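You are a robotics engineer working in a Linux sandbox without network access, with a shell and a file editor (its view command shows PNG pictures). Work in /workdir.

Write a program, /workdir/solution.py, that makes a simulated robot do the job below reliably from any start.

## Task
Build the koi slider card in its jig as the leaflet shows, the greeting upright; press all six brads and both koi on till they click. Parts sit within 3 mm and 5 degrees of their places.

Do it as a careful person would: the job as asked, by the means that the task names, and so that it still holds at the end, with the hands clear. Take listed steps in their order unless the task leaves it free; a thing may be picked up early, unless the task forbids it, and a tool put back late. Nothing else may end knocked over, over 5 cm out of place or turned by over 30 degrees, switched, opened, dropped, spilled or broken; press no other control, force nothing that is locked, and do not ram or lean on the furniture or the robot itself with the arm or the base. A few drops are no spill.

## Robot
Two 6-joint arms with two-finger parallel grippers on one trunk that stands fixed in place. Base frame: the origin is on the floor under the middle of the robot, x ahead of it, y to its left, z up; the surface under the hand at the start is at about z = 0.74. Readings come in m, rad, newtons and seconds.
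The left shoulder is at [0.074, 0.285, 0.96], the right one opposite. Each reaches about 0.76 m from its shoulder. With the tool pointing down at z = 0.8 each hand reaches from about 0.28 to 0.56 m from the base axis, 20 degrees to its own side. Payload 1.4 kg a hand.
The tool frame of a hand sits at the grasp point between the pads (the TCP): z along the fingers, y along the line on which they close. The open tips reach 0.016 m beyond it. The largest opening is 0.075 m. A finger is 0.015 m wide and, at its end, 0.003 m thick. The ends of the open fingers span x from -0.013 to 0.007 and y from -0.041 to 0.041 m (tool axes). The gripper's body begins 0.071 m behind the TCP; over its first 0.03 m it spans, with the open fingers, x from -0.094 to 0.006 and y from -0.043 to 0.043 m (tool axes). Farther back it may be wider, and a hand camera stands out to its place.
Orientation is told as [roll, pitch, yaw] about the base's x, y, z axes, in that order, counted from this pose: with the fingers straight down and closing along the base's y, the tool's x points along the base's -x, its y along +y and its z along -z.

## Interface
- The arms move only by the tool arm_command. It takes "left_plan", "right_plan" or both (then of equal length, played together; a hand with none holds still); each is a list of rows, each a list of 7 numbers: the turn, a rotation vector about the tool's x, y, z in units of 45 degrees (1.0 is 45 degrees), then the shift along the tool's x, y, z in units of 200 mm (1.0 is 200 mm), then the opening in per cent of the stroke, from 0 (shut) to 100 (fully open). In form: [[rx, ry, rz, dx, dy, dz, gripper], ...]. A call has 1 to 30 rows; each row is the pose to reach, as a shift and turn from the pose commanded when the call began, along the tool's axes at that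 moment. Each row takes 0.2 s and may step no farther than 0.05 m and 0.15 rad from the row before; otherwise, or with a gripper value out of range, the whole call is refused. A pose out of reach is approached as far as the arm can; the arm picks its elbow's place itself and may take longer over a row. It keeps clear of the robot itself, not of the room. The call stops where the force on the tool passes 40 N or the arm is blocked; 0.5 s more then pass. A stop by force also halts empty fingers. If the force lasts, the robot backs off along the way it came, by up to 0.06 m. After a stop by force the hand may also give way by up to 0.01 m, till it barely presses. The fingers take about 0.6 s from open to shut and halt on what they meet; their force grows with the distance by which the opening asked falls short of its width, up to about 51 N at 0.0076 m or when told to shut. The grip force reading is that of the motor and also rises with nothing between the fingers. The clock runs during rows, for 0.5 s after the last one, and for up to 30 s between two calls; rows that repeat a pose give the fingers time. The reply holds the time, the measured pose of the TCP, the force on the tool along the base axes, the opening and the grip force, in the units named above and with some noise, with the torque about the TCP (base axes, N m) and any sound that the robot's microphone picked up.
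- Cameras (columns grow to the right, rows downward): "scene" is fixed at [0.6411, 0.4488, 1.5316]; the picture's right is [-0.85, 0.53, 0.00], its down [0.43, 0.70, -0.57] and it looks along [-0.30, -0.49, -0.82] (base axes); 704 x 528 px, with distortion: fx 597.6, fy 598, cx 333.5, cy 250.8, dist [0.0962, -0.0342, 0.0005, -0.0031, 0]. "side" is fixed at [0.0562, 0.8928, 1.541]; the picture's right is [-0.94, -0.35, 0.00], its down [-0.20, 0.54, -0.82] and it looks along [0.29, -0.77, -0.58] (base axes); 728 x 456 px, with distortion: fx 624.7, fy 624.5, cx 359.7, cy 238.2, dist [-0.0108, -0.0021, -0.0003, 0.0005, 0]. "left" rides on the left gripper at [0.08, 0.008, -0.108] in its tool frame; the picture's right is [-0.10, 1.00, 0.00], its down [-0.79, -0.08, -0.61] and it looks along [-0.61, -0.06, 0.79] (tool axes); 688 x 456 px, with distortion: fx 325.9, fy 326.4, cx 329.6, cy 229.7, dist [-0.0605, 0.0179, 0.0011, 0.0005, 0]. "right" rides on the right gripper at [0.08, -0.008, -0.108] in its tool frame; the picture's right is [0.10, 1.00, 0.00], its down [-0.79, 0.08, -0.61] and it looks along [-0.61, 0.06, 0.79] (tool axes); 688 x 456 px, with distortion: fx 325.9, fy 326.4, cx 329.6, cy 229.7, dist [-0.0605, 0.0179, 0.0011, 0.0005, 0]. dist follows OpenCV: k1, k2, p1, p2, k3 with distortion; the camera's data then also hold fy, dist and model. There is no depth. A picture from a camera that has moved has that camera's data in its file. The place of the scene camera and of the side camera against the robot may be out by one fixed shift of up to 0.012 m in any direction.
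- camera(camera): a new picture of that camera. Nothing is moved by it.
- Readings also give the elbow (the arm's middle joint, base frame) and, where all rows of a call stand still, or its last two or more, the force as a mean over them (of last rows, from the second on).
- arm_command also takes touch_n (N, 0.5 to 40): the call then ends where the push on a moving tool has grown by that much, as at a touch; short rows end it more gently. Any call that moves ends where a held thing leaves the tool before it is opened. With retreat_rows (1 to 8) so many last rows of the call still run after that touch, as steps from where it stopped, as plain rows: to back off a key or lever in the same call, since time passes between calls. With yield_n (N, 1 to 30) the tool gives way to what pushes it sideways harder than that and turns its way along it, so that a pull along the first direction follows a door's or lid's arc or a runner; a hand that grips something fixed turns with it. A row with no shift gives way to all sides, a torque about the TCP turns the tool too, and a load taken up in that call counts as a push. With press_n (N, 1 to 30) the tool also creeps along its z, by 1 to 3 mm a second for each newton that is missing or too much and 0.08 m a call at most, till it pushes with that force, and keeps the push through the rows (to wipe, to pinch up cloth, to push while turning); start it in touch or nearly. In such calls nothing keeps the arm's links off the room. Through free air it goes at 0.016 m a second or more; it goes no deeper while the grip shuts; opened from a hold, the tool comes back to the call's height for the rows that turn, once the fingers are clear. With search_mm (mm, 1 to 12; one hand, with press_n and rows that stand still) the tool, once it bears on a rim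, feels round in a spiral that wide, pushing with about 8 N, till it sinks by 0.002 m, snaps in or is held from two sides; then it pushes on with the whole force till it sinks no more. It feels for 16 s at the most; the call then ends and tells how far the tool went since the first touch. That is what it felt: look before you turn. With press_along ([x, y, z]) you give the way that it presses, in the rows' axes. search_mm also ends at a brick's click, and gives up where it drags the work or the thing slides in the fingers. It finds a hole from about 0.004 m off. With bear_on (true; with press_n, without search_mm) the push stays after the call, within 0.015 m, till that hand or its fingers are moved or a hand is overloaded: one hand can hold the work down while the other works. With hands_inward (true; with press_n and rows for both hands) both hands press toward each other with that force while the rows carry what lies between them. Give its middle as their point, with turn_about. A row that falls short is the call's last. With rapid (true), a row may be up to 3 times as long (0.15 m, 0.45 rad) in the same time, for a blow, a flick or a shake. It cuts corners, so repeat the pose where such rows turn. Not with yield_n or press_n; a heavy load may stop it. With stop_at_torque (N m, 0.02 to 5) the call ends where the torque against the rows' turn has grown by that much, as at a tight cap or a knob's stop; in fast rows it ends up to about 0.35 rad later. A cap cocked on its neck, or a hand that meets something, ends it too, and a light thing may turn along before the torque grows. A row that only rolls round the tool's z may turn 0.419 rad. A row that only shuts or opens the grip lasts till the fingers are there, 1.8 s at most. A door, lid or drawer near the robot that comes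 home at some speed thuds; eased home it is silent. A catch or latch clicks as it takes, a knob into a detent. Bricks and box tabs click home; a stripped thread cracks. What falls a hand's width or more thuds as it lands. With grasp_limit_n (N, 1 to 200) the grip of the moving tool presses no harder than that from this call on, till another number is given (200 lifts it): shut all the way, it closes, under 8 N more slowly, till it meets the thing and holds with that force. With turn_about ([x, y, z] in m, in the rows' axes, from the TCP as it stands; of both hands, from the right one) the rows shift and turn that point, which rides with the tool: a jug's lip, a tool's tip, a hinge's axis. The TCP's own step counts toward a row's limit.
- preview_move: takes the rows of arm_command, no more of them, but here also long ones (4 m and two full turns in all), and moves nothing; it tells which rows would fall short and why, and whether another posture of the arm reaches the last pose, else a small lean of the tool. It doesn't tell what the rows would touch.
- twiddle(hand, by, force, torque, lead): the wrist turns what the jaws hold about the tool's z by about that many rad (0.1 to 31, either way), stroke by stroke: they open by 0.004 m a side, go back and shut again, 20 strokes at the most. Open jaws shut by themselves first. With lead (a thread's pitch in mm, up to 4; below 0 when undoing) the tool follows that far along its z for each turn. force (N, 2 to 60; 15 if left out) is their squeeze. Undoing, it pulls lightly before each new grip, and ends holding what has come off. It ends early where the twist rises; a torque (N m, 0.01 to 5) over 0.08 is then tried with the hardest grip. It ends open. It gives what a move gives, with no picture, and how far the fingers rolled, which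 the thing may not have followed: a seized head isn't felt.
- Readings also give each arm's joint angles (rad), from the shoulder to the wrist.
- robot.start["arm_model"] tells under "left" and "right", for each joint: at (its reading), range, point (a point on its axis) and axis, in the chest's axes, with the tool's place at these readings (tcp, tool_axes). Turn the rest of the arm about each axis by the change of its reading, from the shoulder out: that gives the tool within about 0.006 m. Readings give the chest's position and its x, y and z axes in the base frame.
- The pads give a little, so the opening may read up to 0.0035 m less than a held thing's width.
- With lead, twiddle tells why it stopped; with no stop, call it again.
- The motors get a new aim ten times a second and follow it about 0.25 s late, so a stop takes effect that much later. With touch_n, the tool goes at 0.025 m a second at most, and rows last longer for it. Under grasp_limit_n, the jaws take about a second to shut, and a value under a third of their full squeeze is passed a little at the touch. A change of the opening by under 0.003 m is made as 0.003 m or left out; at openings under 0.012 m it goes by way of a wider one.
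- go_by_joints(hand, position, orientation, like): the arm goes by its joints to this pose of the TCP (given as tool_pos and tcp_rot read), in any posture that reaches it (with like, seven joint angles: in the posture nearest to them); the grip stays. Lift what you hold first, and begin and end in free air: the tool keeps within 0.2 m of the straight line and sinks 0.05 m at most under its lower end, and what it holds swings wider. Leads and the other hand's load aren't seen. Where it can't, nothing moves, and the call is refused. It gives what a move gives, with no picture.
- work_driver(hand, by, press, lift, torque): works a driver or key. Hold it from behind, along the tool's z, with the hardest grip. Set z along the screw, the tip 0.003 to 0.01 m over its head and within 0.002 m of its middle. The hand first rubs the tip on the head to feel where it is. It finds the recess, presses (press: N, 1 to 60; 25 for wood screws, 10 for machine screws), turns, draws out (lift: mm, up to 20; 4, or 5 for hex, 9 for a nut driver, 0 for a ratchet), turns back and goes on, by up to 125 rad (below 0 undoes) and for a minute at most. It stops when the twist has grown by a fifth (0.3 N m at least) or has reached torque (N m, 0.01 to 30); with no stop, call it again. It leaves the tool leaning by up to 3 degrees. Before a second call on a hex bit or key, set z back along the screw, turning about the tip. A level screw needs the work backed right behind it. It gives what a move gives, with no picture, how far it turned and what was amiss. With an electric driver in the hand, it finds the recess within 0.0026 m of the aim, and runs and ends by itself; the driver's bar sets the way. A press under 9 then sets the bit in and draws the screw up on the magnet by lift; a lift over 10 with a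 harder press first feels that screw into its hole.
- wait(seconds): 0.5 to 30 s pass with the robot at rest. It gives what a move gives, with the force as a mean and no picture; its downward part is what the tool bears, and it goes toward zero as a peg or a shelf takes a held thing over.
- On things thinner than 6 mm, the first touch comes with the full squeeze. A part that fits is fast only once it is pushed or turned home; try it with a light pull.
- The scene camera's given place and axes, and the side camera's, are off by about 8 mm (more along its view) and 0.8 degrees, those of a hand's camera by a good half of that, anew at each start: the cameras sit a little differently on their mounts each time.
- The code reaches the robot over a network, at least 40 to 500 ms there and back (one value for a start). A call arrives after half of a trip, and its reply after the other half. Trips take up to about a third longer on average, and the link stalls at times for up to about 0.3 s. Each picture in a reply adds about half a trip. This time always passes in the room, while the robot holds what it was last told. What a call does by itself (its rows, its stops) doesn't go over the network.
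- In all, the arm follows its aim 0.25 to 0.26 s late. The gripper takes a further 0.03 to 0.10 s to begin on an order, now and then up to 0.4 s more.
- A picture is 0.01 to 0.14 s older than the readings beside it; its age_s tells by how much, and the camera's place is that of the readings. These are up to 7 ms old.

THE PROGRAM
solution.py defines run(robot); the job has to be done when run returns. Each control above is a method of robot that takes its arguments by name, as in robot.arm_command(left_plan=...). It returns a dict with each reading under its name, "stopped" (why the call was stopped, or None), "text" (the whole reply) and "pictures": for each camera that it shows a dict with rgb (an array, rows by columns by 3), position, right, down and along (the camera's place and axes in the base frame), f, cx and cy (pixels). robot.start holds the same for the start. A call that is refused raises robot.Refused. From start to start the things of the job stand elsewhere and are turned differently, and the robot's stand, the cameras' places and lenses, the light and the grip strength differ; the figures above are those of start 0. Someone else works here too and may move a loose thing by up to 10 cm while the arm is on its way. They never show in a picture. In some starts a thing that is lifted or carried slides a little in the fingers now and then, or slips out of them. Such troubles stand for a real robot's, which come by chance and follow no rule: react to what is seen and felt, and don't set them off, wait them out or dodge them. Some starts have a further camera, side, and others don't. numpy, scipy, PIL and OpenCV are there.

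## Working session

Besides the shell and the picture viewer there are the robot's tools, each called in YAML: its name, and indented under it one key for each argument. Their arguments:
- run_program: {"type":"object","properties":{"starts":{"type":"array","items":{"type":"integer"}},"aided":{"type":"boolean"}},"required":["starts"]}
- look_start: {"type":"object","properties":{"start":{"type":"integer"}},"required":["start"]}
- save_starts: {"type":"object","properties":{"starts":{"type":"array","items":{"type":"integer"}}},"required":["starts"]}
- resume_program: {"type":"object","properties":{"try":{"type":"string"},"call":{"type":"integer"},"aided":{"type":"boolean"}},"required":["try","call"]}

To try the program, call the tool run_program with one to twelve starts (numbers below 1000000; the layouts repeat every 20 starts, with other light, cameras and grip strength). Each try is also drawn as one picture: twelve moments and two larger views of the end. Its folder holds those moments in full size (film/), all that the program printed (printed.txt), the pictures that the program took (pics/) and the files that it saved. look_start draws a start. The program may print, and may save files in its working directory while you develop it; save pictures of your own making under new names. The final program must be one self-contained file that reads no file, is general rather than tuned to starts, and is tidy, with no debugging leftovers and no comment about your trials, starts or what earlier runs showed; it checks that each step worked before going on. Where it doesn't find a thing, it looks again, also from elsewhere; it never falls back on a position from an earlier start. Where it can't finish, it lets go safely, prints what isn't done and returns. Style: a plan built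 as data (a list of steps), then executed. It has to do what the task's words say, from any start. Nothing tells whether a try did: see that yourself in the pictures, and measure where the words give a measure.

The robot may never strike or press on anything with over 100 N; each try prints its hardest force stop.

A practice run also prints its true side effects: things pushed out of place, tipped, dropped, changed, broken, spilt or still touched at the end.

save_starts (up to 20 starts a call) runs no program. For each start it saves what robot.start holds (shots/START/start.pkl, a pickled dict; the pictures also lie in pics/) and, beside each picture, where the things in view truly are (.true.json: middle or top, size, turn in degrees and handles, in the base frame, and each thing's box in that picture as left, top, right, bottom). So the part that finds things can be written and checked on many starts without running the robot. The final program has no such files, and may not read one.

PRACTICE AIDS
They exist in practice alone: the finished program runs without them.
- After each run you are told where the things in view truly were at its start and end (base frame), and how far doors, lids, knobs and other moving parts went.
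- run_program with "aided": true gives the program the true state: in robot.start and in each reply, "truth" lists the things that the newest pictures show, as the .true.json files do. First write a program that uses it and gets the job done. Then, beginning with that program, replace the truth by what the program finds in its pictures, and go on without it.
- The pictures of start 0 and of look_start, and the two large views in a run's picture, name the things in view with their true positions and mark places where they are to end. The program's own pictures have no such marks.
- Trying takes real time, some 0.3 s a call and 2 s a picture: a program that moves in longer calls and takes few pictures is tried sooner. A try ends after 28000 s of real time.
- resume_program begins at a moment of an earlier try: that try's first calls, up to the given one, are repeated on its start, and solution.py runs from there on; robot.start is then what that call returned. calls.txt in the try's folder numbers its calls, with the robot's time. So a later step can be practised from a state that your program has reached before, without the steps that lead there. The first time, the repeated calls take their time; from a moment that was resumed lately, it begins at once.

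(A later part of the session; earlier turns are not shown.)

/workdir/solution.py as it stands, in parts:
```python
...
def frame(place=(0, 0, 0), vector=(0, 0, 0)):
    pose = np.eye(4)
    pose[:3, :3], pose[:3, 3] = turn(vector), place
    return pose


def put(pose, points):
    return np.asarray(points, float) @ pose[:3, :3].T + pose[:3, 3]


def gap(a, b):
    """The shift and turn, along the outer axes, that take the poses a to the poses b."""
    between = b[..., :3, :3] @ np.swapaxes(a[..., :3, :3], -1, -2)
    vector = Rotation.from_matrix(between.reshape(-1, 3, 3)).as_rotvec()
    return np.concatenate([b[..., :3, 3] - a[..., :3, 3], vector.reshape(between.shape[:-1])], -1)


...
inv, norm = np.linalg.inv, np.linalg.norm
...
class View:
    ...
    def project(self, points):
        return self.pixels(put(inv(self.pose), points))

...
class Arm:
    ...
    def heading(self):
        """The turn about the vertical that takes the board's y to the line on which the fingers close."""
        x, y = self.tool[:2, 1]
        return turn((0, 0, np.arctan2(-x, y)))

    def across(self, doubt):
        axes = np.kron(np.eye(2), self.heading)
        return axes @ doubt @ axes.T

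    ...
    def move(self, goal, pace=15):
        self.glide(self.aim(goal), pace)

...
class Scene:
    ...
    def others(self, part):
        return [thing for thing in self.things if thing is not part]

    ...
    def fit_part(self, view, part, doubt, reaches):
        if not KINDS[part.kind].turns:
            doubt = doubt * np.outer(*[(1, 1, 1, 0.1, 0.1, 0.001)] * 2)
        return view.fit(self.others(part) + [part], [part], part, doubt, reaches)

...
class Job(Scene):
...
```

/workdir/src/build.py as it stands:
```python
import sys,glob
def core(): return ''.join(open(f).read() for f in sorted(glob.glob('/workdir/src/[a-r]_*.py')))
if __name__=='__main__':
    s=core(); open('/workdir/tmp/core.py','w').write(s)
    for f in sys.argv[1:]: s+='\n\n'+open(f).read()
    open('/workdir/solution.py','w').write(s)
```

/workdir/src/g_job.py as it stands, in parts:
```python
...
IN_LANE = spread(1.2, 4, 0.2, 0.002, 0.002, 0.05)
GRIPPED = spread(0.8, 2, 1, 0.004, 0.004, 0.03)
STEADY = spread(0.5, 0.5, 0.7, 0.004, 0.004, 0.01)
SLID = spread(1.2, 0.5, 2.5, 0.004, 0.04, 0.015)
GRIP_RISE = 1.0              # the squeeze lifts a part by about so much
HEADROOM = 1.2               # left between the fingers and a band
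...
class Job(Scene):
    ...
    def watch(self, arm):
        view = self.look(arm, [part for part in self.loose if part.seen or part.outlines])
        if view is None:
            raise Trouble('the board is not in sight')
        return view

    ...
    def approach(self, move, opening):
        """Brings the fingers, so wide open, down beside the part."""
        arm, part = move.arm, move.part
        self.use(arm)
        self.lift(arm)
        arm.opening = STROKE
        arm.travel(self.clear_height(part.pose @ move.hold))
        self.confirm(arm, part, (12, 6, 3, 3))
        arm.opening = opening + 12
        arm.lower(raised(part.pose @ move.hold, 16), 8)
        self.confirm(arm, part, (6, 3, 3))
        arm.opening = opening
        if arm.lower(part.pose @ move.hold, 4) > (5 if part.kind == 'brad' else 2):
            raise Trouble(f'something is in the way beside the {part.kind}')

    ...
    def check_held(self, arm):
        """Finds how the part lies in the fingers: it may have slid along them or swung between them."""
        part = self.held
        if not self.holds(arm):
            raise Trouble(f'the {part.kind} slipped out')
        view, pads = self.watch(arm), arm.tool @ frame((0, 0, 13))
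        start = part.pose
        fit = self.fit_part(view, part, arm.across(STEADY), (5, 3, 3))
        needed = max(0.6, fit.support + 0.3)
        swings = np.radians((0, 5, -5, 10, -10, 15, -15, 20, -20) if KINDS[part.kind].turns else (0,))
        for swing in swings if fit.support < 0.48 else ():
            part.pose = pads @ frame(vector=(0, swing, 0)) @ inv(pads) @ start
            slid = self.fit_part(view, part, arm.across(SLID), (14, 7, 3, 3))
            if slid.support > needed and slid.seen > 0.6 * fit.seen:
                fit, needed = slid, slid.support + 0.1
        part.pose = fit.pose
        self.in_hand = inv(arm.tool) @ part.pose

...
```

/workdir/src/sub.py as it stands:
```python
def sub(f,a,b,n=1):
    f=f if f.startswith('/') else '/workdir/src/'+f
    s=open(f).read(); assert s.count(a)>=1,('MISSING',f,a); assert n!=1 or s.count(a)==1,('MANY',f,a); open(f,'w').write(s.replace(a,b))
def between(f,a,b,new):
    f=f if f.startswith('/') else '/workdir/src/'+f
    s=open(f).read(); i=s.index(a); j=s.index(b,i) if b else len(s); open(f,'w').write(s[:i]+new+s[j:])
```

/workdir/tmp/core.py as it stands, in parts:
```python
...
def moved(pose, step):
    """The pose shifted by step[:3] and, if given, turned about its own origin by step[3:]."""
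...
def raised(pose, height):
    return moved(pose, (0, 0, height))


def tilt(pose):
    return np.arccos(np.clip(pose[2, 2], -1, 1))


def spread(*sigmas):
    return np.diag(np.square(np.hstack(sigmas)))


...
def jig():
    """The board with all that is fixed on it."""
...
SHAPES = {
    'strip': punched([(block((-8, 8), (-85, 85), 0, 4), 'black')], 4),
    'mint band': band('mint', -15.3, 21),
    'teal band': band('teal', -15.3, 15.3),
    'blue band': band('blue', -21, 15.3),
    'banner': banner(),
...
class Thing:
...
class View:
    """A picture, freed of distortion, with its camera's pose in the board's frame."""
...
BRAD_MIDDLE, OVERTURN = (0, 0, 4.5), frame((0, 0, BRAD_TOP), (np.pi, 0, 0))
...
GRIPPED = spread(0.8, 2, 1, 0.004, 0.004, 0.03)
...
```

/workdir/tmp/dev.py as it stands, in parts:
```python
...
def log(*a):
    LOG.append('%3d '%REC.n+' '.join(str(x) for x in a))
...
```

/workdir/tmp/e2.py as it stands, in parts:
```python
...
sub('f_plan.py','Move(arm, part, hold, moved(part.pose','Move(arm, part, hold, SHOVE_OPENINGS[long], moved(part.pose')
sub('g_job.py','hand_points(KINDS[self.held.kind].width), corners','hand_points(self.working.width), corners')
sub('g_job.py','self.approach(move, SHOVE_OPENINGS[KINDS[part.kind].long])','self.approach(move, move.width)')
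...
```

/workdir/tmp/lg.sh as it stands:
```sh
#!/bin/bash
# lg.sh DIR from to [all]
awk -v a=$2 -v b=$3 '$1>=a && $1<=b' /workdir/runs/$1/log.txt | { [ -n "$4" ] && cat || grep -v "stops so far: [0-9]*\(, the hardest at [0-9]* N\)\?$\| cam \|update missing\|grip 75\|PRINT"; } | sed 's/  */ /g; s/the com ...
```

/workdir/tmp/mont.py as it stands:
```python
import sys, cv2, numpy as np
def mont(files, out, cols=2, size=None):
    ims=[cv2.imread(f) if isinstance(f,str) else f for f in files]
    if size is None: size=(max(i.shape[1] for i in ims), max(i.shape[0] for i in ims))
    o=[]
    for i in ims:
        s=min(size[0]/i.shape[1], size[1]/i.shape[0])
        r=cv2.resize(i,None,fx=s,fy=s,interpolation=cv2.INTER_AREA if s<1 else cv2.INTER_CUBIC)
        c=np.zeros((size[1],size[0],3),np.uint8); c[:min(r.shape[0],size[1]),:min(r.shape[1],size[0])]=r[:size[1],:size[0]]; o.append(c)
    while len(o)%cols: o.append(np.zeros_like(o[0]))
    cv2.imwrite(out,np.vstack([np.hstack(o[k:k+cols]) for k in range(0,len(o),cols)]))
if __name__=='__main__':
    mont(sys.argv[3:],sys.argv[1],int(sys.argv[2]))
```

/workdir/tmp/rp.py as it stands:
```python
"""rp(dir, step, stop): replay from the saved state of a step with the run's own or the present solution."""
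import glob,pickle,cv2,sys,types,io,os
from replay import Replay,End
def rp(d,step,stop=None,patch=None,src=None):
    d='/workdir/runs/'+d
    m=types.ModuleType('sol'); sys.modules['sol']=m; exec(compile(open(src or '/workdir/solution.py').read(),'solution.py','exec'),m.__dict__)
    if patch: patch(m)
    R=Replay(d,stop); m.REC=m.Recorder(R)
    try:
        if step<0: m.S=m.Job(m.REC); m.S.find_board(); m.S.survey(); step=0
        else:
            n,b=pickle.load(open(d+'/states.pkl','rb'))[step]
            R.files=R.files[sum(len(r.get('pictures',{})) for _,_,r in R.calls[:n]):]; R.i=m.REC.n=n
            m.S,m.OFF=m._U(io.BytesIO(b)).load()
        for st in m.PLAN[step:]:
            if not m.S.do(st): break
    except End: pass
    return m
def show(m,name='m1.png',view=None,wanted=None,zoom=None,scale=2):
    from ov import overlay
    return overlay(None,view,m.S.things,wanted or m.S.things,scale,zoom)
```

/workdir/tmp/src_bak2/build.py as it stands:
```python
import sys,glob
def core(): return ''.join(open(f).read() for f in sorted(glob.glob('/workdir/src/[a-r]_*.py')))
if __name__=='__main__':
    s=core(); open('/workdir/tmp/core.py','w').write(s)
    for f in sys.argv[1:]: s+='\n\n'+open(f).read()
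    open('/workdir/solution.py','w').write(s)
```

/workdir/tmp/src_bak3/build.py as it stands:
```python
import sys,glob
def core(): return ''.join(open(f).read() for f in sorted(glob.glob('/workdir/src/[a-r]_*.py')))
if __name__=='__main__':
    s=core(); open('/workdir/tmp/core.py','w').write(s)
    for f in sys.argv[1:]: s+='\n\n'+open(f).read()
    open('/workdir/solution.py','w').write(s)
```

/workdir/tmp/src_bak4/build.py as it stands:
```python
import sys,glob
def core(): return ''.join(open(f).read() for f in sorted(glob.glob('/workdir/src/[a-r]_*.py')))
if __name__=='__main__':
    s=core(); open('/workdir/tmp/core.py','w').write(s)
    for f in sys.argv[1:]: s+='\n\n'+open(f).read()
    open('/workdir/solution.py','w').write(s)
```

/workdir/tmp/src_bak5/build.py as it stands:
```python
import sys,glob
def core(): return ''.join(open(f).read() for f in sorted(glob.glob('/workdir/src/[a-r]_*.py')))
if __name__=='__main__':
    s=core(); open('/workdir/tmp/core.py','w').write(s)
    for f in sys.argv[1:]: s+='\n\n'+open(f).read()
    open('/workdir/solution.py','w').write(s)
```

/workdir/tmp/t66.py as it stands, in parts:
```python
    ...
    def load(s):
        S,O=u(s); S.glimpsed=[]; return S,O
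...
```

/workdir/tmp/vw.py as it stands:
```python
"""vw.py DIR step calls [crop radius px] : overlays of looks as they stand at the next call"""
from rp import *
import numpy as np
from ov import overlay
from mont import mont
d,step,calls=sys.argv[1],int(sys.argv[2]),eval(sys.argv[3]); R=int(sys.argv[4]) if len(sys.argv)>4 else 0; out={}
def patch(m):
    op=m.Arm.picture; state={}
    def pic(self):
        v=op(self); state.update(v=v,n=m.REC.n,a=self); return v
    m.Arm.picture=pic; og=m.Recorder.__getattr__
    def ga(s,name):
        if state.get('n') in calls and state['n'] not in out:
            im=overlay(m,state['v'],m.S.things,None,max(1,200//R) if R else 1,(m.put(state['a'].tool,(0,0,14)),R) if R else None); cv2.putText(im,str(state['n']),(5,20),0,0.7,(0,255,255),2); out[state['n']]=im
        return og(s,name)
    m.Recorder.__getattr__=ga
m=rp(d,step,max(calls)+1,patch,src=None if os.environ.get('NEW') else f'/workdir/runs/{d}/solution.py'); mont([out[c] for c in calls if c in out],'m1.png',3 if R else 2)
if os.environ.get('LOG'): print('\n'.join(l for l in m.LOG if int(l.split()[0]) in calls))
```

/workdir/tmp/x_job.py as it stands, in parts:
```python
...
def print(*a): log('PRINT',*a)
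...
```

```bash
cd /workdir/tmp; export OMP_NUM_THREADS=1; ./lg.sh 048_start280 540 572 | cut -c1-200; timeout 500 python3 vw.py 048_start280 13 '[552,556,563,567,571,636]' 50 2>&1 | tail -3
```

```text
540 grip 26.7 width 26.7 force 0.0
542 ##### step 13 brad on the middle left pin
542 === brad right at [-219.7 -369.8 -9 0 0 0] SEAT cost 0.30 grip [-216.4 -367.9 11.3 0 20 30] seat [0 74 10 0 0 120] release [-3.3 75.9 30.3 0 20 15
549 === brad right at [-219.5 -369.6 -9 0 0 0] SEAT cost 0.30 grip [-216.2 -367.7 11.3 0 20 30] seat [0 74 10 0 0 120] release [-3.3 75.9 30.3 0 20 15
551 fit brad seen 59 sup 1.00 [-219.2 -369.2 -9 0 0 0] mv [0.2 0.4 0 0 0 0] 
556 lower left -0.4 calls 5 miss [0.4 -0.3 0.4 4.3 -1.8 -0.8] lag 1.7 Fz 0.1
557 fit brad seen 59 sup 1.00 [-219.3 -369.2 -9 0 0 0] mv [0 0 0 0 0 0] 
561 lower left 0.0 calls 4 miss [0.1 -0.2 0 -1.9 -1 -1.4] lag 1.5 Fz 0.0
562 grip 0 width 13.0 force 30.2
563 fit brad seen 28 sup 0.25 [-219.1 -369.9 -8.1 0 0 0] mv [0.2 -0.7 -0.1 0 0 0] 
567 fit brad seen 29 sup 0.14 [2.2 72.7 45.2 -0.3 -0.1 119.6] mv [0.3 -0.1 -0.2 0 0 0] 
567 fit brad seen 29 sup 0.28 [2.8 72.2 44.2 -0.3 -0.1 119.6] mv [0.9 -0.6 -1.1 0 0 0] 
570 lower left -1.9 calls 3 miss [0.5 0.5 1.9 0.4 -0.4 -0.9] lag -0.3 Fz 0.6
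571 fit brad seen 29 sup 0.17 [-0.7 73.1 27.1 0.1 0 120] mv [-0.1 -0.2 0 0 0 0] 
571 fit brad seen 29 sup 0.17 [-0.7 73.1 27.4 0.1 0 120] mv [0 -0.2 0.3 0 0 0] 
```

View /workdir/tmp/m1.png

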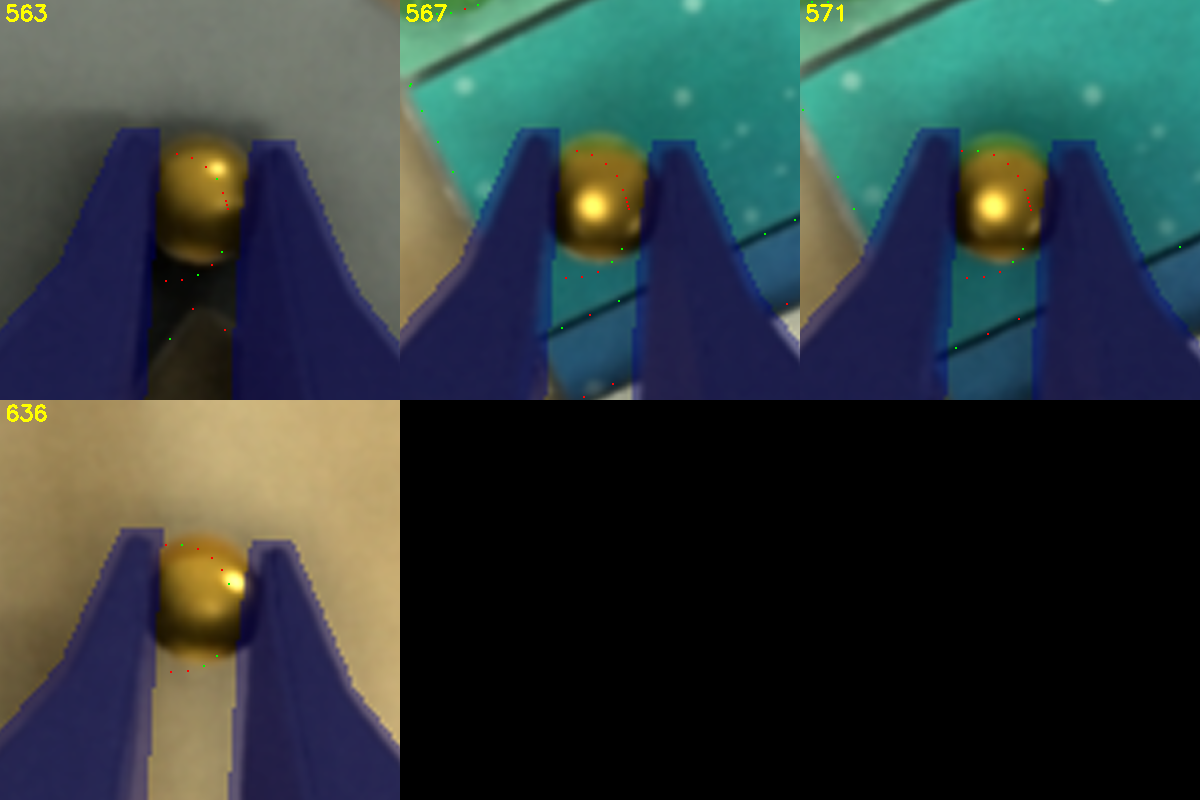

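```bash
cd /workdir/tmp; ./lg.sh 048_start280 549 567 a | grep " cam " | cut -c1-200; cat rp.py; python3 - <<'EOF'
import glob,re,collections
out=collections.defaultdict(list)
for f in sorted(glob.glob('/workdir/runs/04[78]_*/log.txt')):
    L=open(f).read().split('\n')
    for i,l in enumerate(L):
        if re.search(r'grip 0 width .* force (2[5-9]|3)',l):
            n=int(l.split()[0]); cam=None
            for m in L[i+1:i+5]:
                if int(m.split()[0])==n+1:
                    c=re.search(r'cam \w+ seen (\d+) sup ([\d.]+).*local err \[(.*)\]',m)
                    if c: cam=c.groups()
                    g=re.search(r'fit ([a-z ]+) seen (\d+) sup ([\d.]+)',m)
                    if g: out[g[1]].append((float(g[3]),int(g[2]),f.split('/')[-2],n+1,cam)); break
import numpy as np
for k,v in out.items():
    print(k,len(v),np.percentile([x[0] for x in v],[0,5,25,50]).round(2))
    for x in sorted(v)[:12]:
        if x[0]<0.5: print('    ',x)
EOF
```

```text
549 cam right seen 48 sup 1.00 model err [0.1 0.1 -0.1 0.5 0.3 0.8] local err [0.1 0.1 -0.1]
551 cam right seen 126 sup 0.69 model err [0 -0.6 0 -0.9 0.2 -0.9] local err [0 -0.6 0]
557 cam right seen 85 sup 0.88 model err [-0.4 -0.5 -0.1 -1.1 1 0.4] local err [-0.4 0 -0.1]
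563 cam right seen 62 sup 0.85 model err [-0.9 -0.4 -0.2 -1.3 2.1 1.6] local err [-0.6 0 -0.1]
567 cam right seen 549 sup 0.76 model err [0.6 -0.8 0.1 0.3 -0.1 -2.1] local err [0.6 -0.8 0.1]
"""rp(dir, step, stop): replay from the saved state of a step with the run's own or the present solution."""
import glob,pickle,cv2,sys,types,io,os
from replay import Replay,End
def rp(d,step,stop=None,patch=None,src=None):
    d='/workdir/runs/'+d
    m=types.ModuleType('sol'); sys.modules['sol']=m; exec(compile(open(src or '/workdir/solution.py').read(),'solution.py','exec'),m.__dict__)
    if patch: patch(m)
    R=Replay(d,stop); m.REC=m.Recorder(R)
    try:
        if step<0: m.S=m.Job(m.REC); m.S.find_board(); m.S.survey(); step=0
        else:
            n,b=pickle.load(open(d+'/states.pkl','rb'))[step]
            R.files=R.files[sum(len(r.get('pictures',{})) for _,_,r in R.calls[:n]):]; R.i=m.REC.n=n
            m.S,m.OFF=m._U(io.BytesIO(b)).load()
        for st in m.PLAN[step:]:
            if not m.S.do(st): break
    except End: pass
    return m
def show(m,name='m1.png',view=None,wanted=None,zoom=None,scale=2):
    from ov import overlay
    return overlay(None,view,m.S.things,wanted or m.S.things,scale,zoom)
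strip 74 [0.4  0.64 0.85 0.89]
     (0.4, 65, '048_start273', 133, ('389', '0.65', '-0.3 0 0'))
     (0.41, 69, '047_start256', 95, ('589', '0.71', '0.2 -0.3 0'))
slider 47 [0.69 0.82 0.92 0.94]
mint band 25 [0.6  0.66 0.85 0.92]
teal band 25 [0.72 0.76 0.84 0.88]
blue band 28 [0.43 0.72 0.84 0.88]
     (0.43, 99, '047_start256', 312, ('119', '0.52', '-0.4 1 -0.5'))
lily pad 47 [0.41 0.6  0.78 0.89]
     (0.41, 71, '047_start266', 439, ('162', '0.66', '-0.8 -0.2 0'))
banner 24 [0.82 0.84 0.9  0.96]
brad 192 [0.15 0.42 0.58 0.68]
     (0.15, 26, '048_start266', 701, ('87', '0.90', '-1 0.3 -0.2'))
     (0.2, 45, '047_start266', 877, ('161', '0.58', '0.4 -1 -0.7'))
     (0.2, 45, '048_start266', 857, ('162', '0.56', '0.1 -0.4 -0.2'))
     (0.25, 28, '048_start280', 563, ('62', '0.85', '-0.6 0 -0.1'))
     (0.29, 24, '047_start270', 689, ('168', '0.61', '0.4 -0.5 -0.4'))
     (0.31, 35, '047_start263', 810, ('188', '0.55', '0 0.1 -0.5'))
     (0.35, 17, '048_start278', 664, ('106', '0.79', '-1.4 -0.1 0.5'))
     (0.35, 31, '047_start257', 541, ('233', '0.75', '-0.2 -0.5 0.1'))
     (0.42, 19, '047_start252', 732, ('108', '0.85', '0 0.2 -0.2'))
     (0.42, 26, '047_start266', 670, ('360', '0.71', '0 0.3 0'))
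     (0.42, 26, '048_start253', 631, ('78', '0.71', '0 -0.1 0'))
     (0.44, 32, '048_start277', 541, ('242', '0.71', '0.1 0 -0.1'))
koi 53 [0.49 0.67 0.94 0.99]
     (0.49, 71, '048_start276', 706, ('412', '0.64', '0 -0.1 0.1'))
```

```bash
cd /workdir/tmp; cat gb.py; echo ----; cat gb2.py | head -40; echo ---; cat gb3.py | head -40; cat replay.py
```

```text
"""gather views of brads at confirm / update: gb.py DIR... -> gb_DIR.pkl"""
from rp import *
import numpy as np, sys
for d in sys.argv[1:]:
    out=[]
    def patch(m):
        cf=m.Job.confirm
        def confirm(s,arm,part,reaches):
            w=s.watch; got=[]
            s.watch=lambda a:(got.append(w(a)),got[-1])[1]
            try: cf(s,arm,part,reaches)
            finally: del s.watch
            if part.kind=='brad':
                v=got[0]; c=v.project(m.put(part.pose,(0,0,5))).astype(int)
                if 45<c[0]<v.image.shape[1]-45 and 45<c[1]<v.image.shape[0]-45:
                    out.append(dict(n=m.REC.n,d=d,pose=part.pose.copy(),cam=v.pose.copy(),focal=v.focal,centre=v.centre-(c-45),image=v.image[c[1]-45:c[1]+45,c[0]-45:c[0]+45].copy(),hidden=v.hidden[c[1]-45:c[1]+45,c[0]-45:c[0]+45].copy()))
        m.Job.confirm=confirm
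        import time
    L=open(f'/workdir/runs/{d}/log.txt').read().split('\n'); end=[int(l.split()[0]) for l in L if '##### step 17' in l] or [1700]
    try: rp(d,11,end[0],patch,f'/workdir/runs/{d}/solution.py')
    except Exception as e: print(d,'EXC',e)
    pickle.dump(out,open(f'gb_{d}.pkl','wb')); print(d,len(out),flush=True)
----
import pickle,glob,numpy as np,cv2
from core import *
from mont import mont
R=sum((pickle.load(open(f,'rb')) for f in sorted(glob.glob('gb_0*.pkl'))),[])
def view(r):
    v=View.__new__(View); v.pose,v.focal,v.centre,v.image,v.hidden=r['cam'],r['focal'],r['centre'],r['image'],r['hidden']; return v
ims=[]
for r in R:
    v=view(r); T=r['pose']
    if abs(T[2,2])<0.95: continue
    top=put(T,(0,0,11.5 if T[2,2]>0 else 0))
    g=np.linspace(-11,11,88); pts=top+np.stack(np.broadcast_arrays(g,g[:,None],0),-1)
    im=v.sample(v.image,v.project(pts),cv2.INTER_CUBIC).clip(0,255).astype(np.uint8)[...,::-1].copy()
    cv2.putText(im,'%s %d%s'%(r['d'][-2:],r['n'],'U' if T[2,2]<0 else ''),(2,10),0,0.35,(255,255,255),1); ims.append(im)
print(len(ims)); mont(ims,'m1.png',15)
---
import pickle,glob,numpy as np,cv2
from core import *
R=sum((pickle.load(open(f,'rb')) for f in sorted(glob.glob('gb_0*.pkl'))),[])
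def view(r):
    v=View.__new__(View); v.pose,v.focal,v.centre,v.image,v.hidden=r['cam'],r['focal'],r['centre'],r['image'],r['hidden']; return v
out=[]
for r in R:
    v=view(r); T=r['pose']
    if abs(T[2,2])<0.95: continue
    top=put(T,(0,0,11.5 if T[2,2]>0 else 0))
    mids=np.array([(x,y) for x in np.arange(-3,3.1,0.5) for y in np.arange(-3,3.1,0.5)])
    def light(rad): 
        pts=top+np.pad(mids[:,None]+ring(rad),((0,0),(0,0),(0,1)))
        return np.log(v.sample(v.image,v.project(pts),cv2.INTER_LINEAR).mean(2)+8)
    a=light(1.3); b=np.hstack([light(4.4),light(5.4)]); c=light(2.3)
    a=np.minimum(np.median(a,1),np.median(c,1))
    mad=np.abs(b-np.median(b,1,keepdims=True)).mean(1)
    f=[((np.median(b,1)-a)/(mad+e)).max() for e in (0.01,0.03)]+[((np.median(b,1)-a)-k*mad).max() for k in (3,5)]
    inv_=T[2,2]<0 or (r['d'].endswith('266') and r['n']>900)
    out.append((f,inv_,r['d'][-3:],r['n']))
for i in range(4):
    print('inv',np.sort([o[0][i] for o in out if o[1]]).round(2)); print(' up',np.sort([o[0][i] for o in out if not o[1]])[::-1][:8].round(2))
import glob,pickle,cv2,sys,runpy
class End(BaseException): pass
class Replay:
    class Refused(Exception): pass
    def __init__(s,d,stop=None):
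        s.d=d; s.start,s.calls=pickle.load(open(d+'/rec.pkl','rb')); s.i=0; s.files=sorted((f for f in glob.glob(d+'/pics/*.png') if '/000_' not in f),key=lambda f:int(f.split('/')[-1].split('_')[0])); s.stop=stop or len(s.calls); s.files=s.files[len(s.files)-sum(len(r.get('pictures',{})) for n,k,r in s.calls):]
    def __getattr__(s,name):
        def f(**kw):
            if s.i>=s.stop: raise End
            n,k,rep=s.calls[s.i]; s.i+=1
            if n!=name or set(k)-{'grasp_limit_n'}!=set(kw)-{'grasp_limit_n'}: print('diverged at',s.i,n,name); raise End
            rep=dict(rep)
            if 'pictures' in rep: rep['pictures']={c:dict(v,rgb=cv2.imread(s.files.pop(0))[...,::-1].copy()) for c,v in rep['pictures'].items()}
            return rep
        return f
def replay(d,stop=None,patch=None):
    g={'__name__':'sol'}; import types; m=types.ModuleType('sol'); sys.modules['sol']=m; exec(compile(open('/workdir/solution.py').read(),'solution.py','exec'),m.__dict__)
    if patch: patch(m)
    try: m.run(Replay(d,stop))
    except End: pass
    return m
if __name__=='__main__':
    m=replay(sys.argv[1],int(sys.argv[2]) if len(sys.argv)>2 else None); print('\n'.join(m.LOG))
```

```bash
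cd /workdir/tmp; cat > tk.py <<'EOF'
"""gather take() situations of brads: tk.py DIR... -> tk_DIR.pkl"""
from rp import *
import numpy as np, sys
for d in sys.argv[1:]:
    out=[]
    def patch(m):
        tk=m.Job.take
        def take(s,move):
            w=s.watch; got=[]; arm,part=move.arm,move.part; t0=arm.tool; p0=part.pose.copy()
            s.watch=lambda a:(got.append(w(a)),got[-1])[1]
            try: tk(s,move)
            finally: del s.watch
            if part.kind=='brad':
                v=got[0]; c=v.project(m.put(part.pose,(0,0,5))).astype(int); R=50
                sl=(slice(c[1]-R,c[1]+R),slice(c[0]-R,c[0]+R))
                out.append(dict(n=m.REC.n,d=d,p0=p0,t0=t0,t1=arm.tool,p1=part.pose.copy(),across=np.kron(np.eye(2),arm.heading),cam=v.pose.copy(),focal=v.focal,centre=v.centre-(c-R),image=v.image[sl].copy(),hidden=v.hidden[sl].copy(),
                    things=[(t.kind,t.pose.copy()) for t in s.others(part)],width=arm.width,action=move.action,later=[]))
        m.Job.take=take
        ch=m.Job.check_held
        def check(s,arm):
            w=s.watch; got=[]; part=s.held
            s.watch=lambda a:(got.append(w(a)),got[-1])[1]
            try: ch(s,arm)
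            finally: del s.watch
            if part.kind=='brad':
                v=got[0]; c=v.project(m.put(part.pose,(0,0,5))).astype(int); R=50
                sl=(slice(c[1]-R,c[1]+R),slice(c[0]-R,c[0]+R))
                out[-1]['later'].append(dict(n=m.REC.n,t1=arm.tool,p1=part.pose.copy(),across=np.kron(np.eye(2),arm.heading),cam=v.pose.copy(),focal=v.focal,centre=v.centre-(c-R),image=v.image[sl].copy(),hidden=v.hidden[sl].copy(),things=[(t.kind,t.pose.copy()) for t in s.others(part)]))
        m.Job.check_held=check
        cb=m.Job.count_built
        def count(s,part,pose):
            if part.kind=='brad': out[-1]['click']=m.inv(s.working.tool)@pose
            cb(s,part,pose)
        m.Job.count_built=count
    L=open(f'/workdir/runs/{d}/log.txt').read().split('\n'); end=[int(l.split()[0]) for l in L if '##### step 17' in l] or [1700]
    try: rp(d,11,end[0],patch,f'/workdir/runs/{d}/solution.py')
    except Exception as e: print(d,'EXC',repr(e))
    pickle.dump(out,open(f'tk_{d}.pkl','wb')); print(d,len(out),flush=True)
EOF
export OMP_NUM_THREADS=1; (python3 tk.py 048_start{253,266,271,272,273,274} > o1.txt 2>&1 &); python3 tk.py 048_start{275,276,277,278,279,280} > o2.txt 2>&1; sleep 30; cat o1.txt o2.txt
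```

```text
048_start253 7
048_start266 9
048_start271 6
048_start272 9
048_start273 7
solution.py:1852: UserWarning: Gimbal lock detected. Setting third angle to zero since it is not possible to uniquely determine all angles.
  return parts and next_move(self, parts, seat)
048_start274 8
048_start275 8
048_start276 6
048_start277 6
048_start278 7
048_start279 8
048_start280 10
```

```bash
cd /workdir/tmp; cat > tk2.py <<'EOF'
import pickle,glob,numpy as np,cv2
from core import *
R=sum((pickle.load(open(f,'rb')) for f in sorted(glob.glob('tk_0*.pkl'))),[])
np.set_printoptions(precision=2,suppress=True,linewidth=170)
JIG=Thing('jig',jig(),np.eye(4))
def view(r):
    v=View.__new__(View); v.pose,v.focal,v.centre,v.image,v.hidden=r['cam'],r['focal'],r['centre'],r['image'],r['hidden']; return v
def things(r): return [JIG if k=='jig' else Thing(k,SHAPES[k],p) for k,p in r['things']]
def fit(r,pose,doubt,reaches):
    part=Thing('brad',SHAPES['brad'],pose); A=r['across']; doubt=A@doubt@A.T*np.outer(*[(1,1,1,0.1,0.1,0.001)]*2)
    return view(r).fit(things(r)+[part],[part],part,doubt,reaches)
def mid(T): return put(T,BRAD_MIDDLE)
def lat(r,pose): return put(inv(r['t1']),mid(pose))[1]
def centred(r,pose): return moved(pose,-lat(r,pose)*r['t1'][:3,1])
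if __name__=='__main__':
    rows=[]
    for r in R:
        a=fit(r,raised(r['p0'],1),GRIPPED,(6,3,3))
        c=centred(r,raised(r['p0'],1))
        b=fit(r,c,spread(0.8,0.3,1,0.004,0.004,0.03),(6,3,3))
        b2=fit(r,c,spread(0.8,0.7,1,0.004,0.004,0.03),(6,3,3))
        b3=fit(r,c,spread(1.2,0.4,1.2,0.004,0.004,0.03),(8,5,3,3))
        last=r['later'][-1] if r['later'] else None
        ck=put(r['click'],BRAD_MIDDLE) if 'click' in r else np.full(3,np.nan)
        rows.append([a.support,b.support,b2.support,b3.support,lat(r,r['p0']),lat(r,a.pose),lat(r,b.pose),lat(r,b2.pose),lat(last,last['p1']) if last else np.nan,ck[1]])
        if min(rows[-1][:4])<0.45: print(r['d'][-3:],r['n'],np.array(rows[-1]),'tilt %.1f'%tilt(r['p0']))
    rows=np.array(rows); print(len(rows)); print(np.nanmean(rows,0)); print(np.nanstd(rows,0)); print(np.nanpercentile(rows,[0,5,25,50,95,100],axis=0))
EOF
OMP_NUM_THREADS=1 python3 tk2.py
```

```text
253 631 [ 0.42  0.42  0.42  0.41  0.58 -0.14 -0.03 -0.1  -0.04  0.01] tilt 0.0
266 701 [ 0.15  0.23  0.32  0.64 -0.05  0.77  0.03  0.14  0.36   nan] tilt 3.1
266 857 [ 0.2   0.15  0.13  0.2  -1.74 -1.44 -0.44 -0.5  -1.01   nan] tilt 0.0
272 735 [ 0.58  0.47  0.42  0.68 -0.42  0.57  0.07  0.25  0.56   nan] tilt 1.6
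277 541 [ 0.44  0.42  0.42  0.42  0.12  0.14  0.01  0.04  0.23 -0.29] tilt 0.0
278 664 [ 0.35  0.2   0.2   0.53 -0.9  -0.35 -0.01 -0.05 -0.25   nan] tilt 3.1
278 702 [ 0.65  0.39  0.44  0.44 -0.37  0.28  0.02  0.1   0.41 -0.15] tilt 0.0
279 704 [ 0.45  0.36  0.36  0.41  0.18  0.27 -0.   -0.01  0.3    nan] tilt 1.6
280 563 [ 0.25  1.    1.    0.95 -2.77 -3.45  0.02  0.04 -2.84   nan] tilt 0.0
91
[ 0.68  0.69  0.69  0.71 -0.03 -0.05 -0.01 -0.02 -0.03 -0.15]
[0.18 0.19 0.19 0.17 0.67 0.46 0.06 0.11 0.42 0.62]
[[ 0.15  0.15  0.13  0.2  -2.77 -3.45 -0.44 -0.5  -2.84 -1.82]
 [ 0.43  0.41  0.42  0.46 -1.07 -0.45 -0.06 -0.17 -0.57 -1.14]
 [ 0.58  0.56  0.56  0.58 -0.42 -0.18 -0.02 -0.08 -0.15 -0.51]
 [ 0.67  0.67  0.67  0.68 -0.03 -0.01 -0.   -0.02  0.01 -0.15]
 [ 1.    1.    1.    1.    1.1   0.45  0.06  0.18  0.46  0.7 ]
 [ 1.    1.    1.    1.    1.58  0.77  0.13  0.25  0.61  2.1 ]]
```

```bash
cd /workdir/tmp; cat > tk3.py <<'EOF'
from tk2 import *
V={'now':(False,spread(0.8,2,1,.004,.004,.03),(6,3,3)),'c.8/1/1':(True,spread(0.8,1,1,.004,.004,.03),(6,3,3)),'c.8/.5/1':(True,spread(0.8,.5,1,.004,.004,.03),(6,3,3)),
   'c.8/.5/1 r8':(True,spread(0.8,.5,1,.004,.004,.03),(8,5,3,3)),'b3':(True,spread(1.2,.4,1.2,.004,.004,.03),(8,5,3,3)),'c.6/.5/1.5':(True,spread(.6,.5,1.5,.004,.004,.03),(8,5,3,3))}
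for k,(c,D,re) in V.items():
    S=[];E=[]
    for r in R:
        p=raised(r['p0'],1); f=fit(r,centred(r,p) if c else p,D,re); S.append(f.support)
        if 'click' in r:
            true=r['t1']@r['click']; E.append((mid(f.pose)-mid(true))@r['across'][:3,:3])
    E=np.array(E); print('%-12s'%k,np.percentile(S,[0,5,25,50]),'err mean',E.mean(0),'sd',E.std(0),'max',abs(E).max(0))
EOF
OMP_NUM_THREADS=1 python3 tk3.py
```

```text
now          [0.15 0.43 0.58 0.67] err mean [0.08 0.15 0.85] sd [0.87 0.62 0.67] max [2.46 2.17 3.2 ]
c.8/1/1      [0.15 0.43 0.57 0.67] err mean [0.09 0.14 0.85] sd [0.87 0.62 0.67] max [2.47 2.16 3.2 ]
c.8/.5/1     [0.15 0.41 0.57 0.67] err mean [0.09 0.14 0.85] sd [0.87 0.62 0.67] max [2.46 2.13 3.19]
c.8/.5/1 r8  [0.17 0.42 0.58 0.67] err mean [0.09 0.14 0.85] sd [0.86 0.61 0.67] max [2.45 2.13 3.19]
b3           [0.2  0.46 0.58 0.68] err mean [0.05 0.14 0.86] sd [0.84 0.61 0.67] max [2.46 2.12 3.39]
c.6/.5/1.5   [0.19 0.42 0.58 0.68] err mean [0.21 0.14 0.62] sd [0.89 0.61 0.71] max [2.42 2.1  2.77]
```

```bash
cd /workdir/src; cat > /tmp/ed2.py <<'EOF'
from sub import *
sub('g_job.py',"""        arm, part = move.arm, move.part
        view, move.origin, part.pose = self.watch(arm), part.pose, raised(part.pose, GRIP_RISE)
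        self.fit_part(view, part, arm.across(GRIPPED), (6, 3, 3))
""",'''        """Finds how the part lies in the fingers, which have centred it between them."""
        arm, part = move.arm, move.part
        view, move.origin, closing = self.watch(arm), part.pose, arm.heading[:, 1]
        aside = closing @ (put(arm.tool, PADS) - put(part.pose @ move.hold, PADS))
        part.pose = moved(part.pose, aside * closing + (0, 0, GRIP_RISE))
        self.fit_part(view, part, arm.across(GRIPPED), (8, 5, 3, 3))
''')
sub('g_job.py',"GRIPPED = spread(0.8, 2, 1,","GRIPPED = spread(0.8, 1, 1,")
sub('g_job.py',"arm.tool @ frame((0, 0, 13))","arm.tool @ frame(PADS)")
sub('g_job.py',"GRIP_RISE = 1.0 ","PADS = (0, 0, 13)            # where they hold a part, in the tool's frame\nGRIP_RISE = 1.0 ")
EOF
PYTHONPATH=. python3 /tmp/ed2.py; python3 build.py ../tmp/dev.py ../tmp/x_job.py; cp ../solution.py /tmp/devsol.py
cd ../tmp; cat > tk4.py <<'EOF'
"""shadow: new take() against the old, for all kinds"""
from rp import *
import numpy as np, sys
np.set_printoptions(precision=1,suppress=True)
for d in sys.argv[1:]:
    def patch(m):
        tk=m.Job.take
        def take(s,move):
            w=s.watch; got=[]; arm,part=move.arm,move.part; p0=part.pose.copy()
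            s.watch=lambda a:(got.append(w(a)),got[-1])[1]
            try: tk(s,move)
            finally: del s.watch
            keep=part.pose; closing=arm.heading[:,1]; P=(0,0,13)
            aside=closing@(m.put(arm.tool,P)-m.put(p0@move.hold,P))
            old=s.fit_part(got[0],part,arm.across(m.GRIPPED),(3,)).support
            part.pose=m.moved(p0,aside*closing+(0,0,1))
            s.fit_part(got[0],part,arm.across(m.spread(0.8,1,1,.004,.004,.03)),(8,5,3,3))
            diff=m.gap(keep,part.pose)*(1,1,1,57,57,57); f=s.fit_part(got[0],part,arm.across(m.GRIPPED),(3,)); part.pose=keep
            print(d[-3:],m.REC.n,part.kind,'aside %.1f'%aside,'sup %.2f -> %.2f'%(old,f.support),diff,flush=True)
        m.Job.take=take
    rp(d,0,None,patch,f'/workdir/runs/{d}/solution.py')
EOF
export OMP_NUM_THREADS=1; (python3 tk4.py 048_start{273,276} > o1.txt 2>&1 &); python3 tk4.py 048_start{266,} 2>&1 | head -40 > o2.txt; sleep 45; grep -v brad o1.txt o2.txt | cut -d: -f2- | head -70
```

```text
273 58 strip aside -0.7 sup 0.93 -> 0.94 [-0.01 -0.    0.    0.    0.   -0.01]
273 96 strip aside 0.6 sup 1.00 -> 1.00 [ 0.   -0.01  0.   -0.   -0.    0.  ]
273 133 strip aside 1.5 sup 0.42 -> 0.88 [-1.25 -0.05  0.12 -0.03 -0.01 -1.3 ]
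273 172 slider aside -0.2 sup 0.91 -> 0.93 [-0.01 -0.   -0.01  0.   -0.   -0.  ]
273 205 slider aside -0.1 sup 0.93 -> 0.93 [ 0.02 -0.02  0.02  0.    0.   -0.  ]
273 241 mint band aside 0.1 sup 0.86 -> 0.86 [ 0.02 -0.01  0.05 -0.   -0.   -0.  ]
273 277 teal band aside -0.2 sup 0.82 -> 0.82 [-0.01  0.01 -0.    0.    0.   -0.  ]
273 311 blue band aside -0.5 sup 0.84 -> 0.82 [-0.01 -0.   -0.02 -0.   -0.   -0.  ]
273 344 lily pad aside -0.3 sup 0.88 -> 0.88 [-0.01  0.    0.   -0.    0.   -0.  ]
273 377 lily pad aside 0.0 sup 0.78 -> 0.78 [-0.03  0.02 -0.01 -0.   -0.   -0.  ]
273 410 banner aside -0.1 sup 0.97 -> 0.97 [-0.    0.    0.01 -0.   -0.   -0.01]
273 733 koi aside 0.3 sup 0.99 -> 0.99 [-0.01 -0.01  0.   -0.   -0.    0.03]
273 786 koi aside 0.3 sup 0.98 -> 0.97 [-0.   -0.03  0.   -0.    0.    0.  ]
273 824 koi aside 0.2 sup 0.99 -> 0.99 [ 0.01  0.   -0.01 -0.    0.   -0.03]
276 58 strip aside 1.0 sup 0.91 -> 0.91 [ 0.04  0.03 -0.02  0.   -0.   -0.02]
276 94 strip aside 0.7 sup 0.96 -> 0.96 [ 0.02  0.01 -0.01 -0.01 -0.   -0.02]
276 134 strip aside -0.6 sup 0.79 -> 0.79 [ 0.06  0.05 -0.11  0.   -0.   -0.03]
276 170 slider aside 1.4 sup 1.00 -> 1.00 [ 0.02 -0.01  0.   -0.    0.    0.  ]
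276 203 slider aside -1.1 sup 0.91 -> 0.91 [-0.02  0.01 -0.01 -0.   -0.    0.  ]
276 239 mint band aside -0.8 sup 0.79 -> 0.79 [ 0.09 -0.05 -0.03 -0.    0.   -0.07]
276 274 teal band aside -1.2 sup 0.77 -> 0.78 [ 0.03  0.02 -0.02  0.   -0.   -0.01]
276 307 blue band aside 0.5 sup 0.82 -> 0.81 [ 0.02 -0.   -0.01  0.   -0.    0.01]
276 340 lily pad aside -0.1 sup 0.93 -> 0.93 [-0.01  0.   -0.01 -0.   -0.   -0.  ]
276 375 lily pad aside -0.5 sup 0.57 -> 0.59 [ 0.02  0.09 -0.02 -0.    0.   -0.  ]
276 410 banner aside -0.3 sup 0.94 -> 0.93 [-0.01  0.02  0.01 -0.01  0.   -0.01]
276 706 koi aside -0.6 sup 0.51 -> 0.51 [-0.02 -0.05  0.01 -0.   -0.    0.05]
276 763 koi aside -0.4 sup 1.00 -> 0.99 [-0.01 -0.04  0.01  0.    0.   -0.03]
276 815 koi aside -0.2 sup 0.72 -> 0.74 [ 0.01 -0.02 -0.   -0.    0.    0.  ]
266 60 strip aside 0.6 sup 0.83 -> 0.83 [ 0.02 -0.02  0.01 -0.   -0.    0.02]
266 97 strip aside -1.6 sup 0.88 -> 0.86 [ 0.11  0.06  0.13  0.   -0.   -0.05]
266 165 strip aside -0.9 sup 1.00 -> 0.98 [ 0.08  0.01 -0.    0.   -0.   -0.07]
266 203 slider aside -0.1 sup 0.72 -> 0.75 [ 0.01  0.    0.02  0.   -0.    0.  ]
266 236 slider aside -0.6 sup 1.00 -> 1.00 [ 0. -0.  0. -0. -0.  0.]
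266 271 mint band aside 0.2 sup 0.98 -> 0.98 [ 0.01  0.01  0.   -0.   -0.    0.  ]
266 306 teal band aside 0.3 sup 0.85 -> 0.85 [ 0.04  0.01 -0.03  0.01 -0.   -0.01]
266 374 blue band aside -0.4 sup 0.92 -> 0.92 [ 0.   -0.01 -0.    0.   -0.    0.  ]
266 407 lily pad aside -0.5 sup 0.98 -> 0.98 [ 0.03  0.02 -0.   -0.    0.   -0.  ]
266 439 lily pad aside -0.6 sup 0.78 -> 0.78 [-0.08 -0.04  0.   -0.   -0.   -0.  ]
266 484 banner aside 0.3 sup 0.88 -> 0.90 [ 0.02 -0.02 -0.02  0.    0.    0.  ]
266 940 koi aside 0.2 sup 0.91 -> 0.93 [-0.    0.05 -0.01  0.    0.   -0.06]
266 1003 koi aside -0.0 sup 0.67 -> 0.60 [ 0.  -0.1  0.   0.  -0.  -0. ]
266 1049 koi aside 0.5 sup 0.99 -> 0.97 [-0.    0.04 -0.    0.    0.   -0.05]
Traceback (most recent call last):
  File "/workdir/tmp/tk4.py", line 21, in <module>
    rp(d,0,None,patch,f'/workdir/runs/{d}/solution.py')
    ~~^^^^^^^^^^^^^^^^^^^^^^^^^^^^^^^^^^^^^^^^^^^^^^^^^
  File "/workdir/tmp/rp.py", line 6, in rp
    m=types.ModuleType('sol'); sys.modules['sol']=m; exec(compile(open(src or '/workdir/solution.py').read(),'solution.py','exec'),m.__dict__)
                                                                  ~~~~^^^^^^^^^^^^^^^^^^^^^^^^^^^^^^^
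FileNotFoundError: [Errno 2] No such file or directory: '/workdir/runs/048_start/solution.py'
```

```bash
cd /workdir/src; python3 build.py; cd ..; python3 -c "import solution; print(len(solution.PLAN))"; grep -n "truth\|pickle\|open(" solution.py; wc solution.py; md5sum solution.py; rm -rf __pycache__
```

```text
21
 1972 12131 98489 solution.py
9267786f9c8c5273cfcc7a88a3aee6a9  solution.py
```

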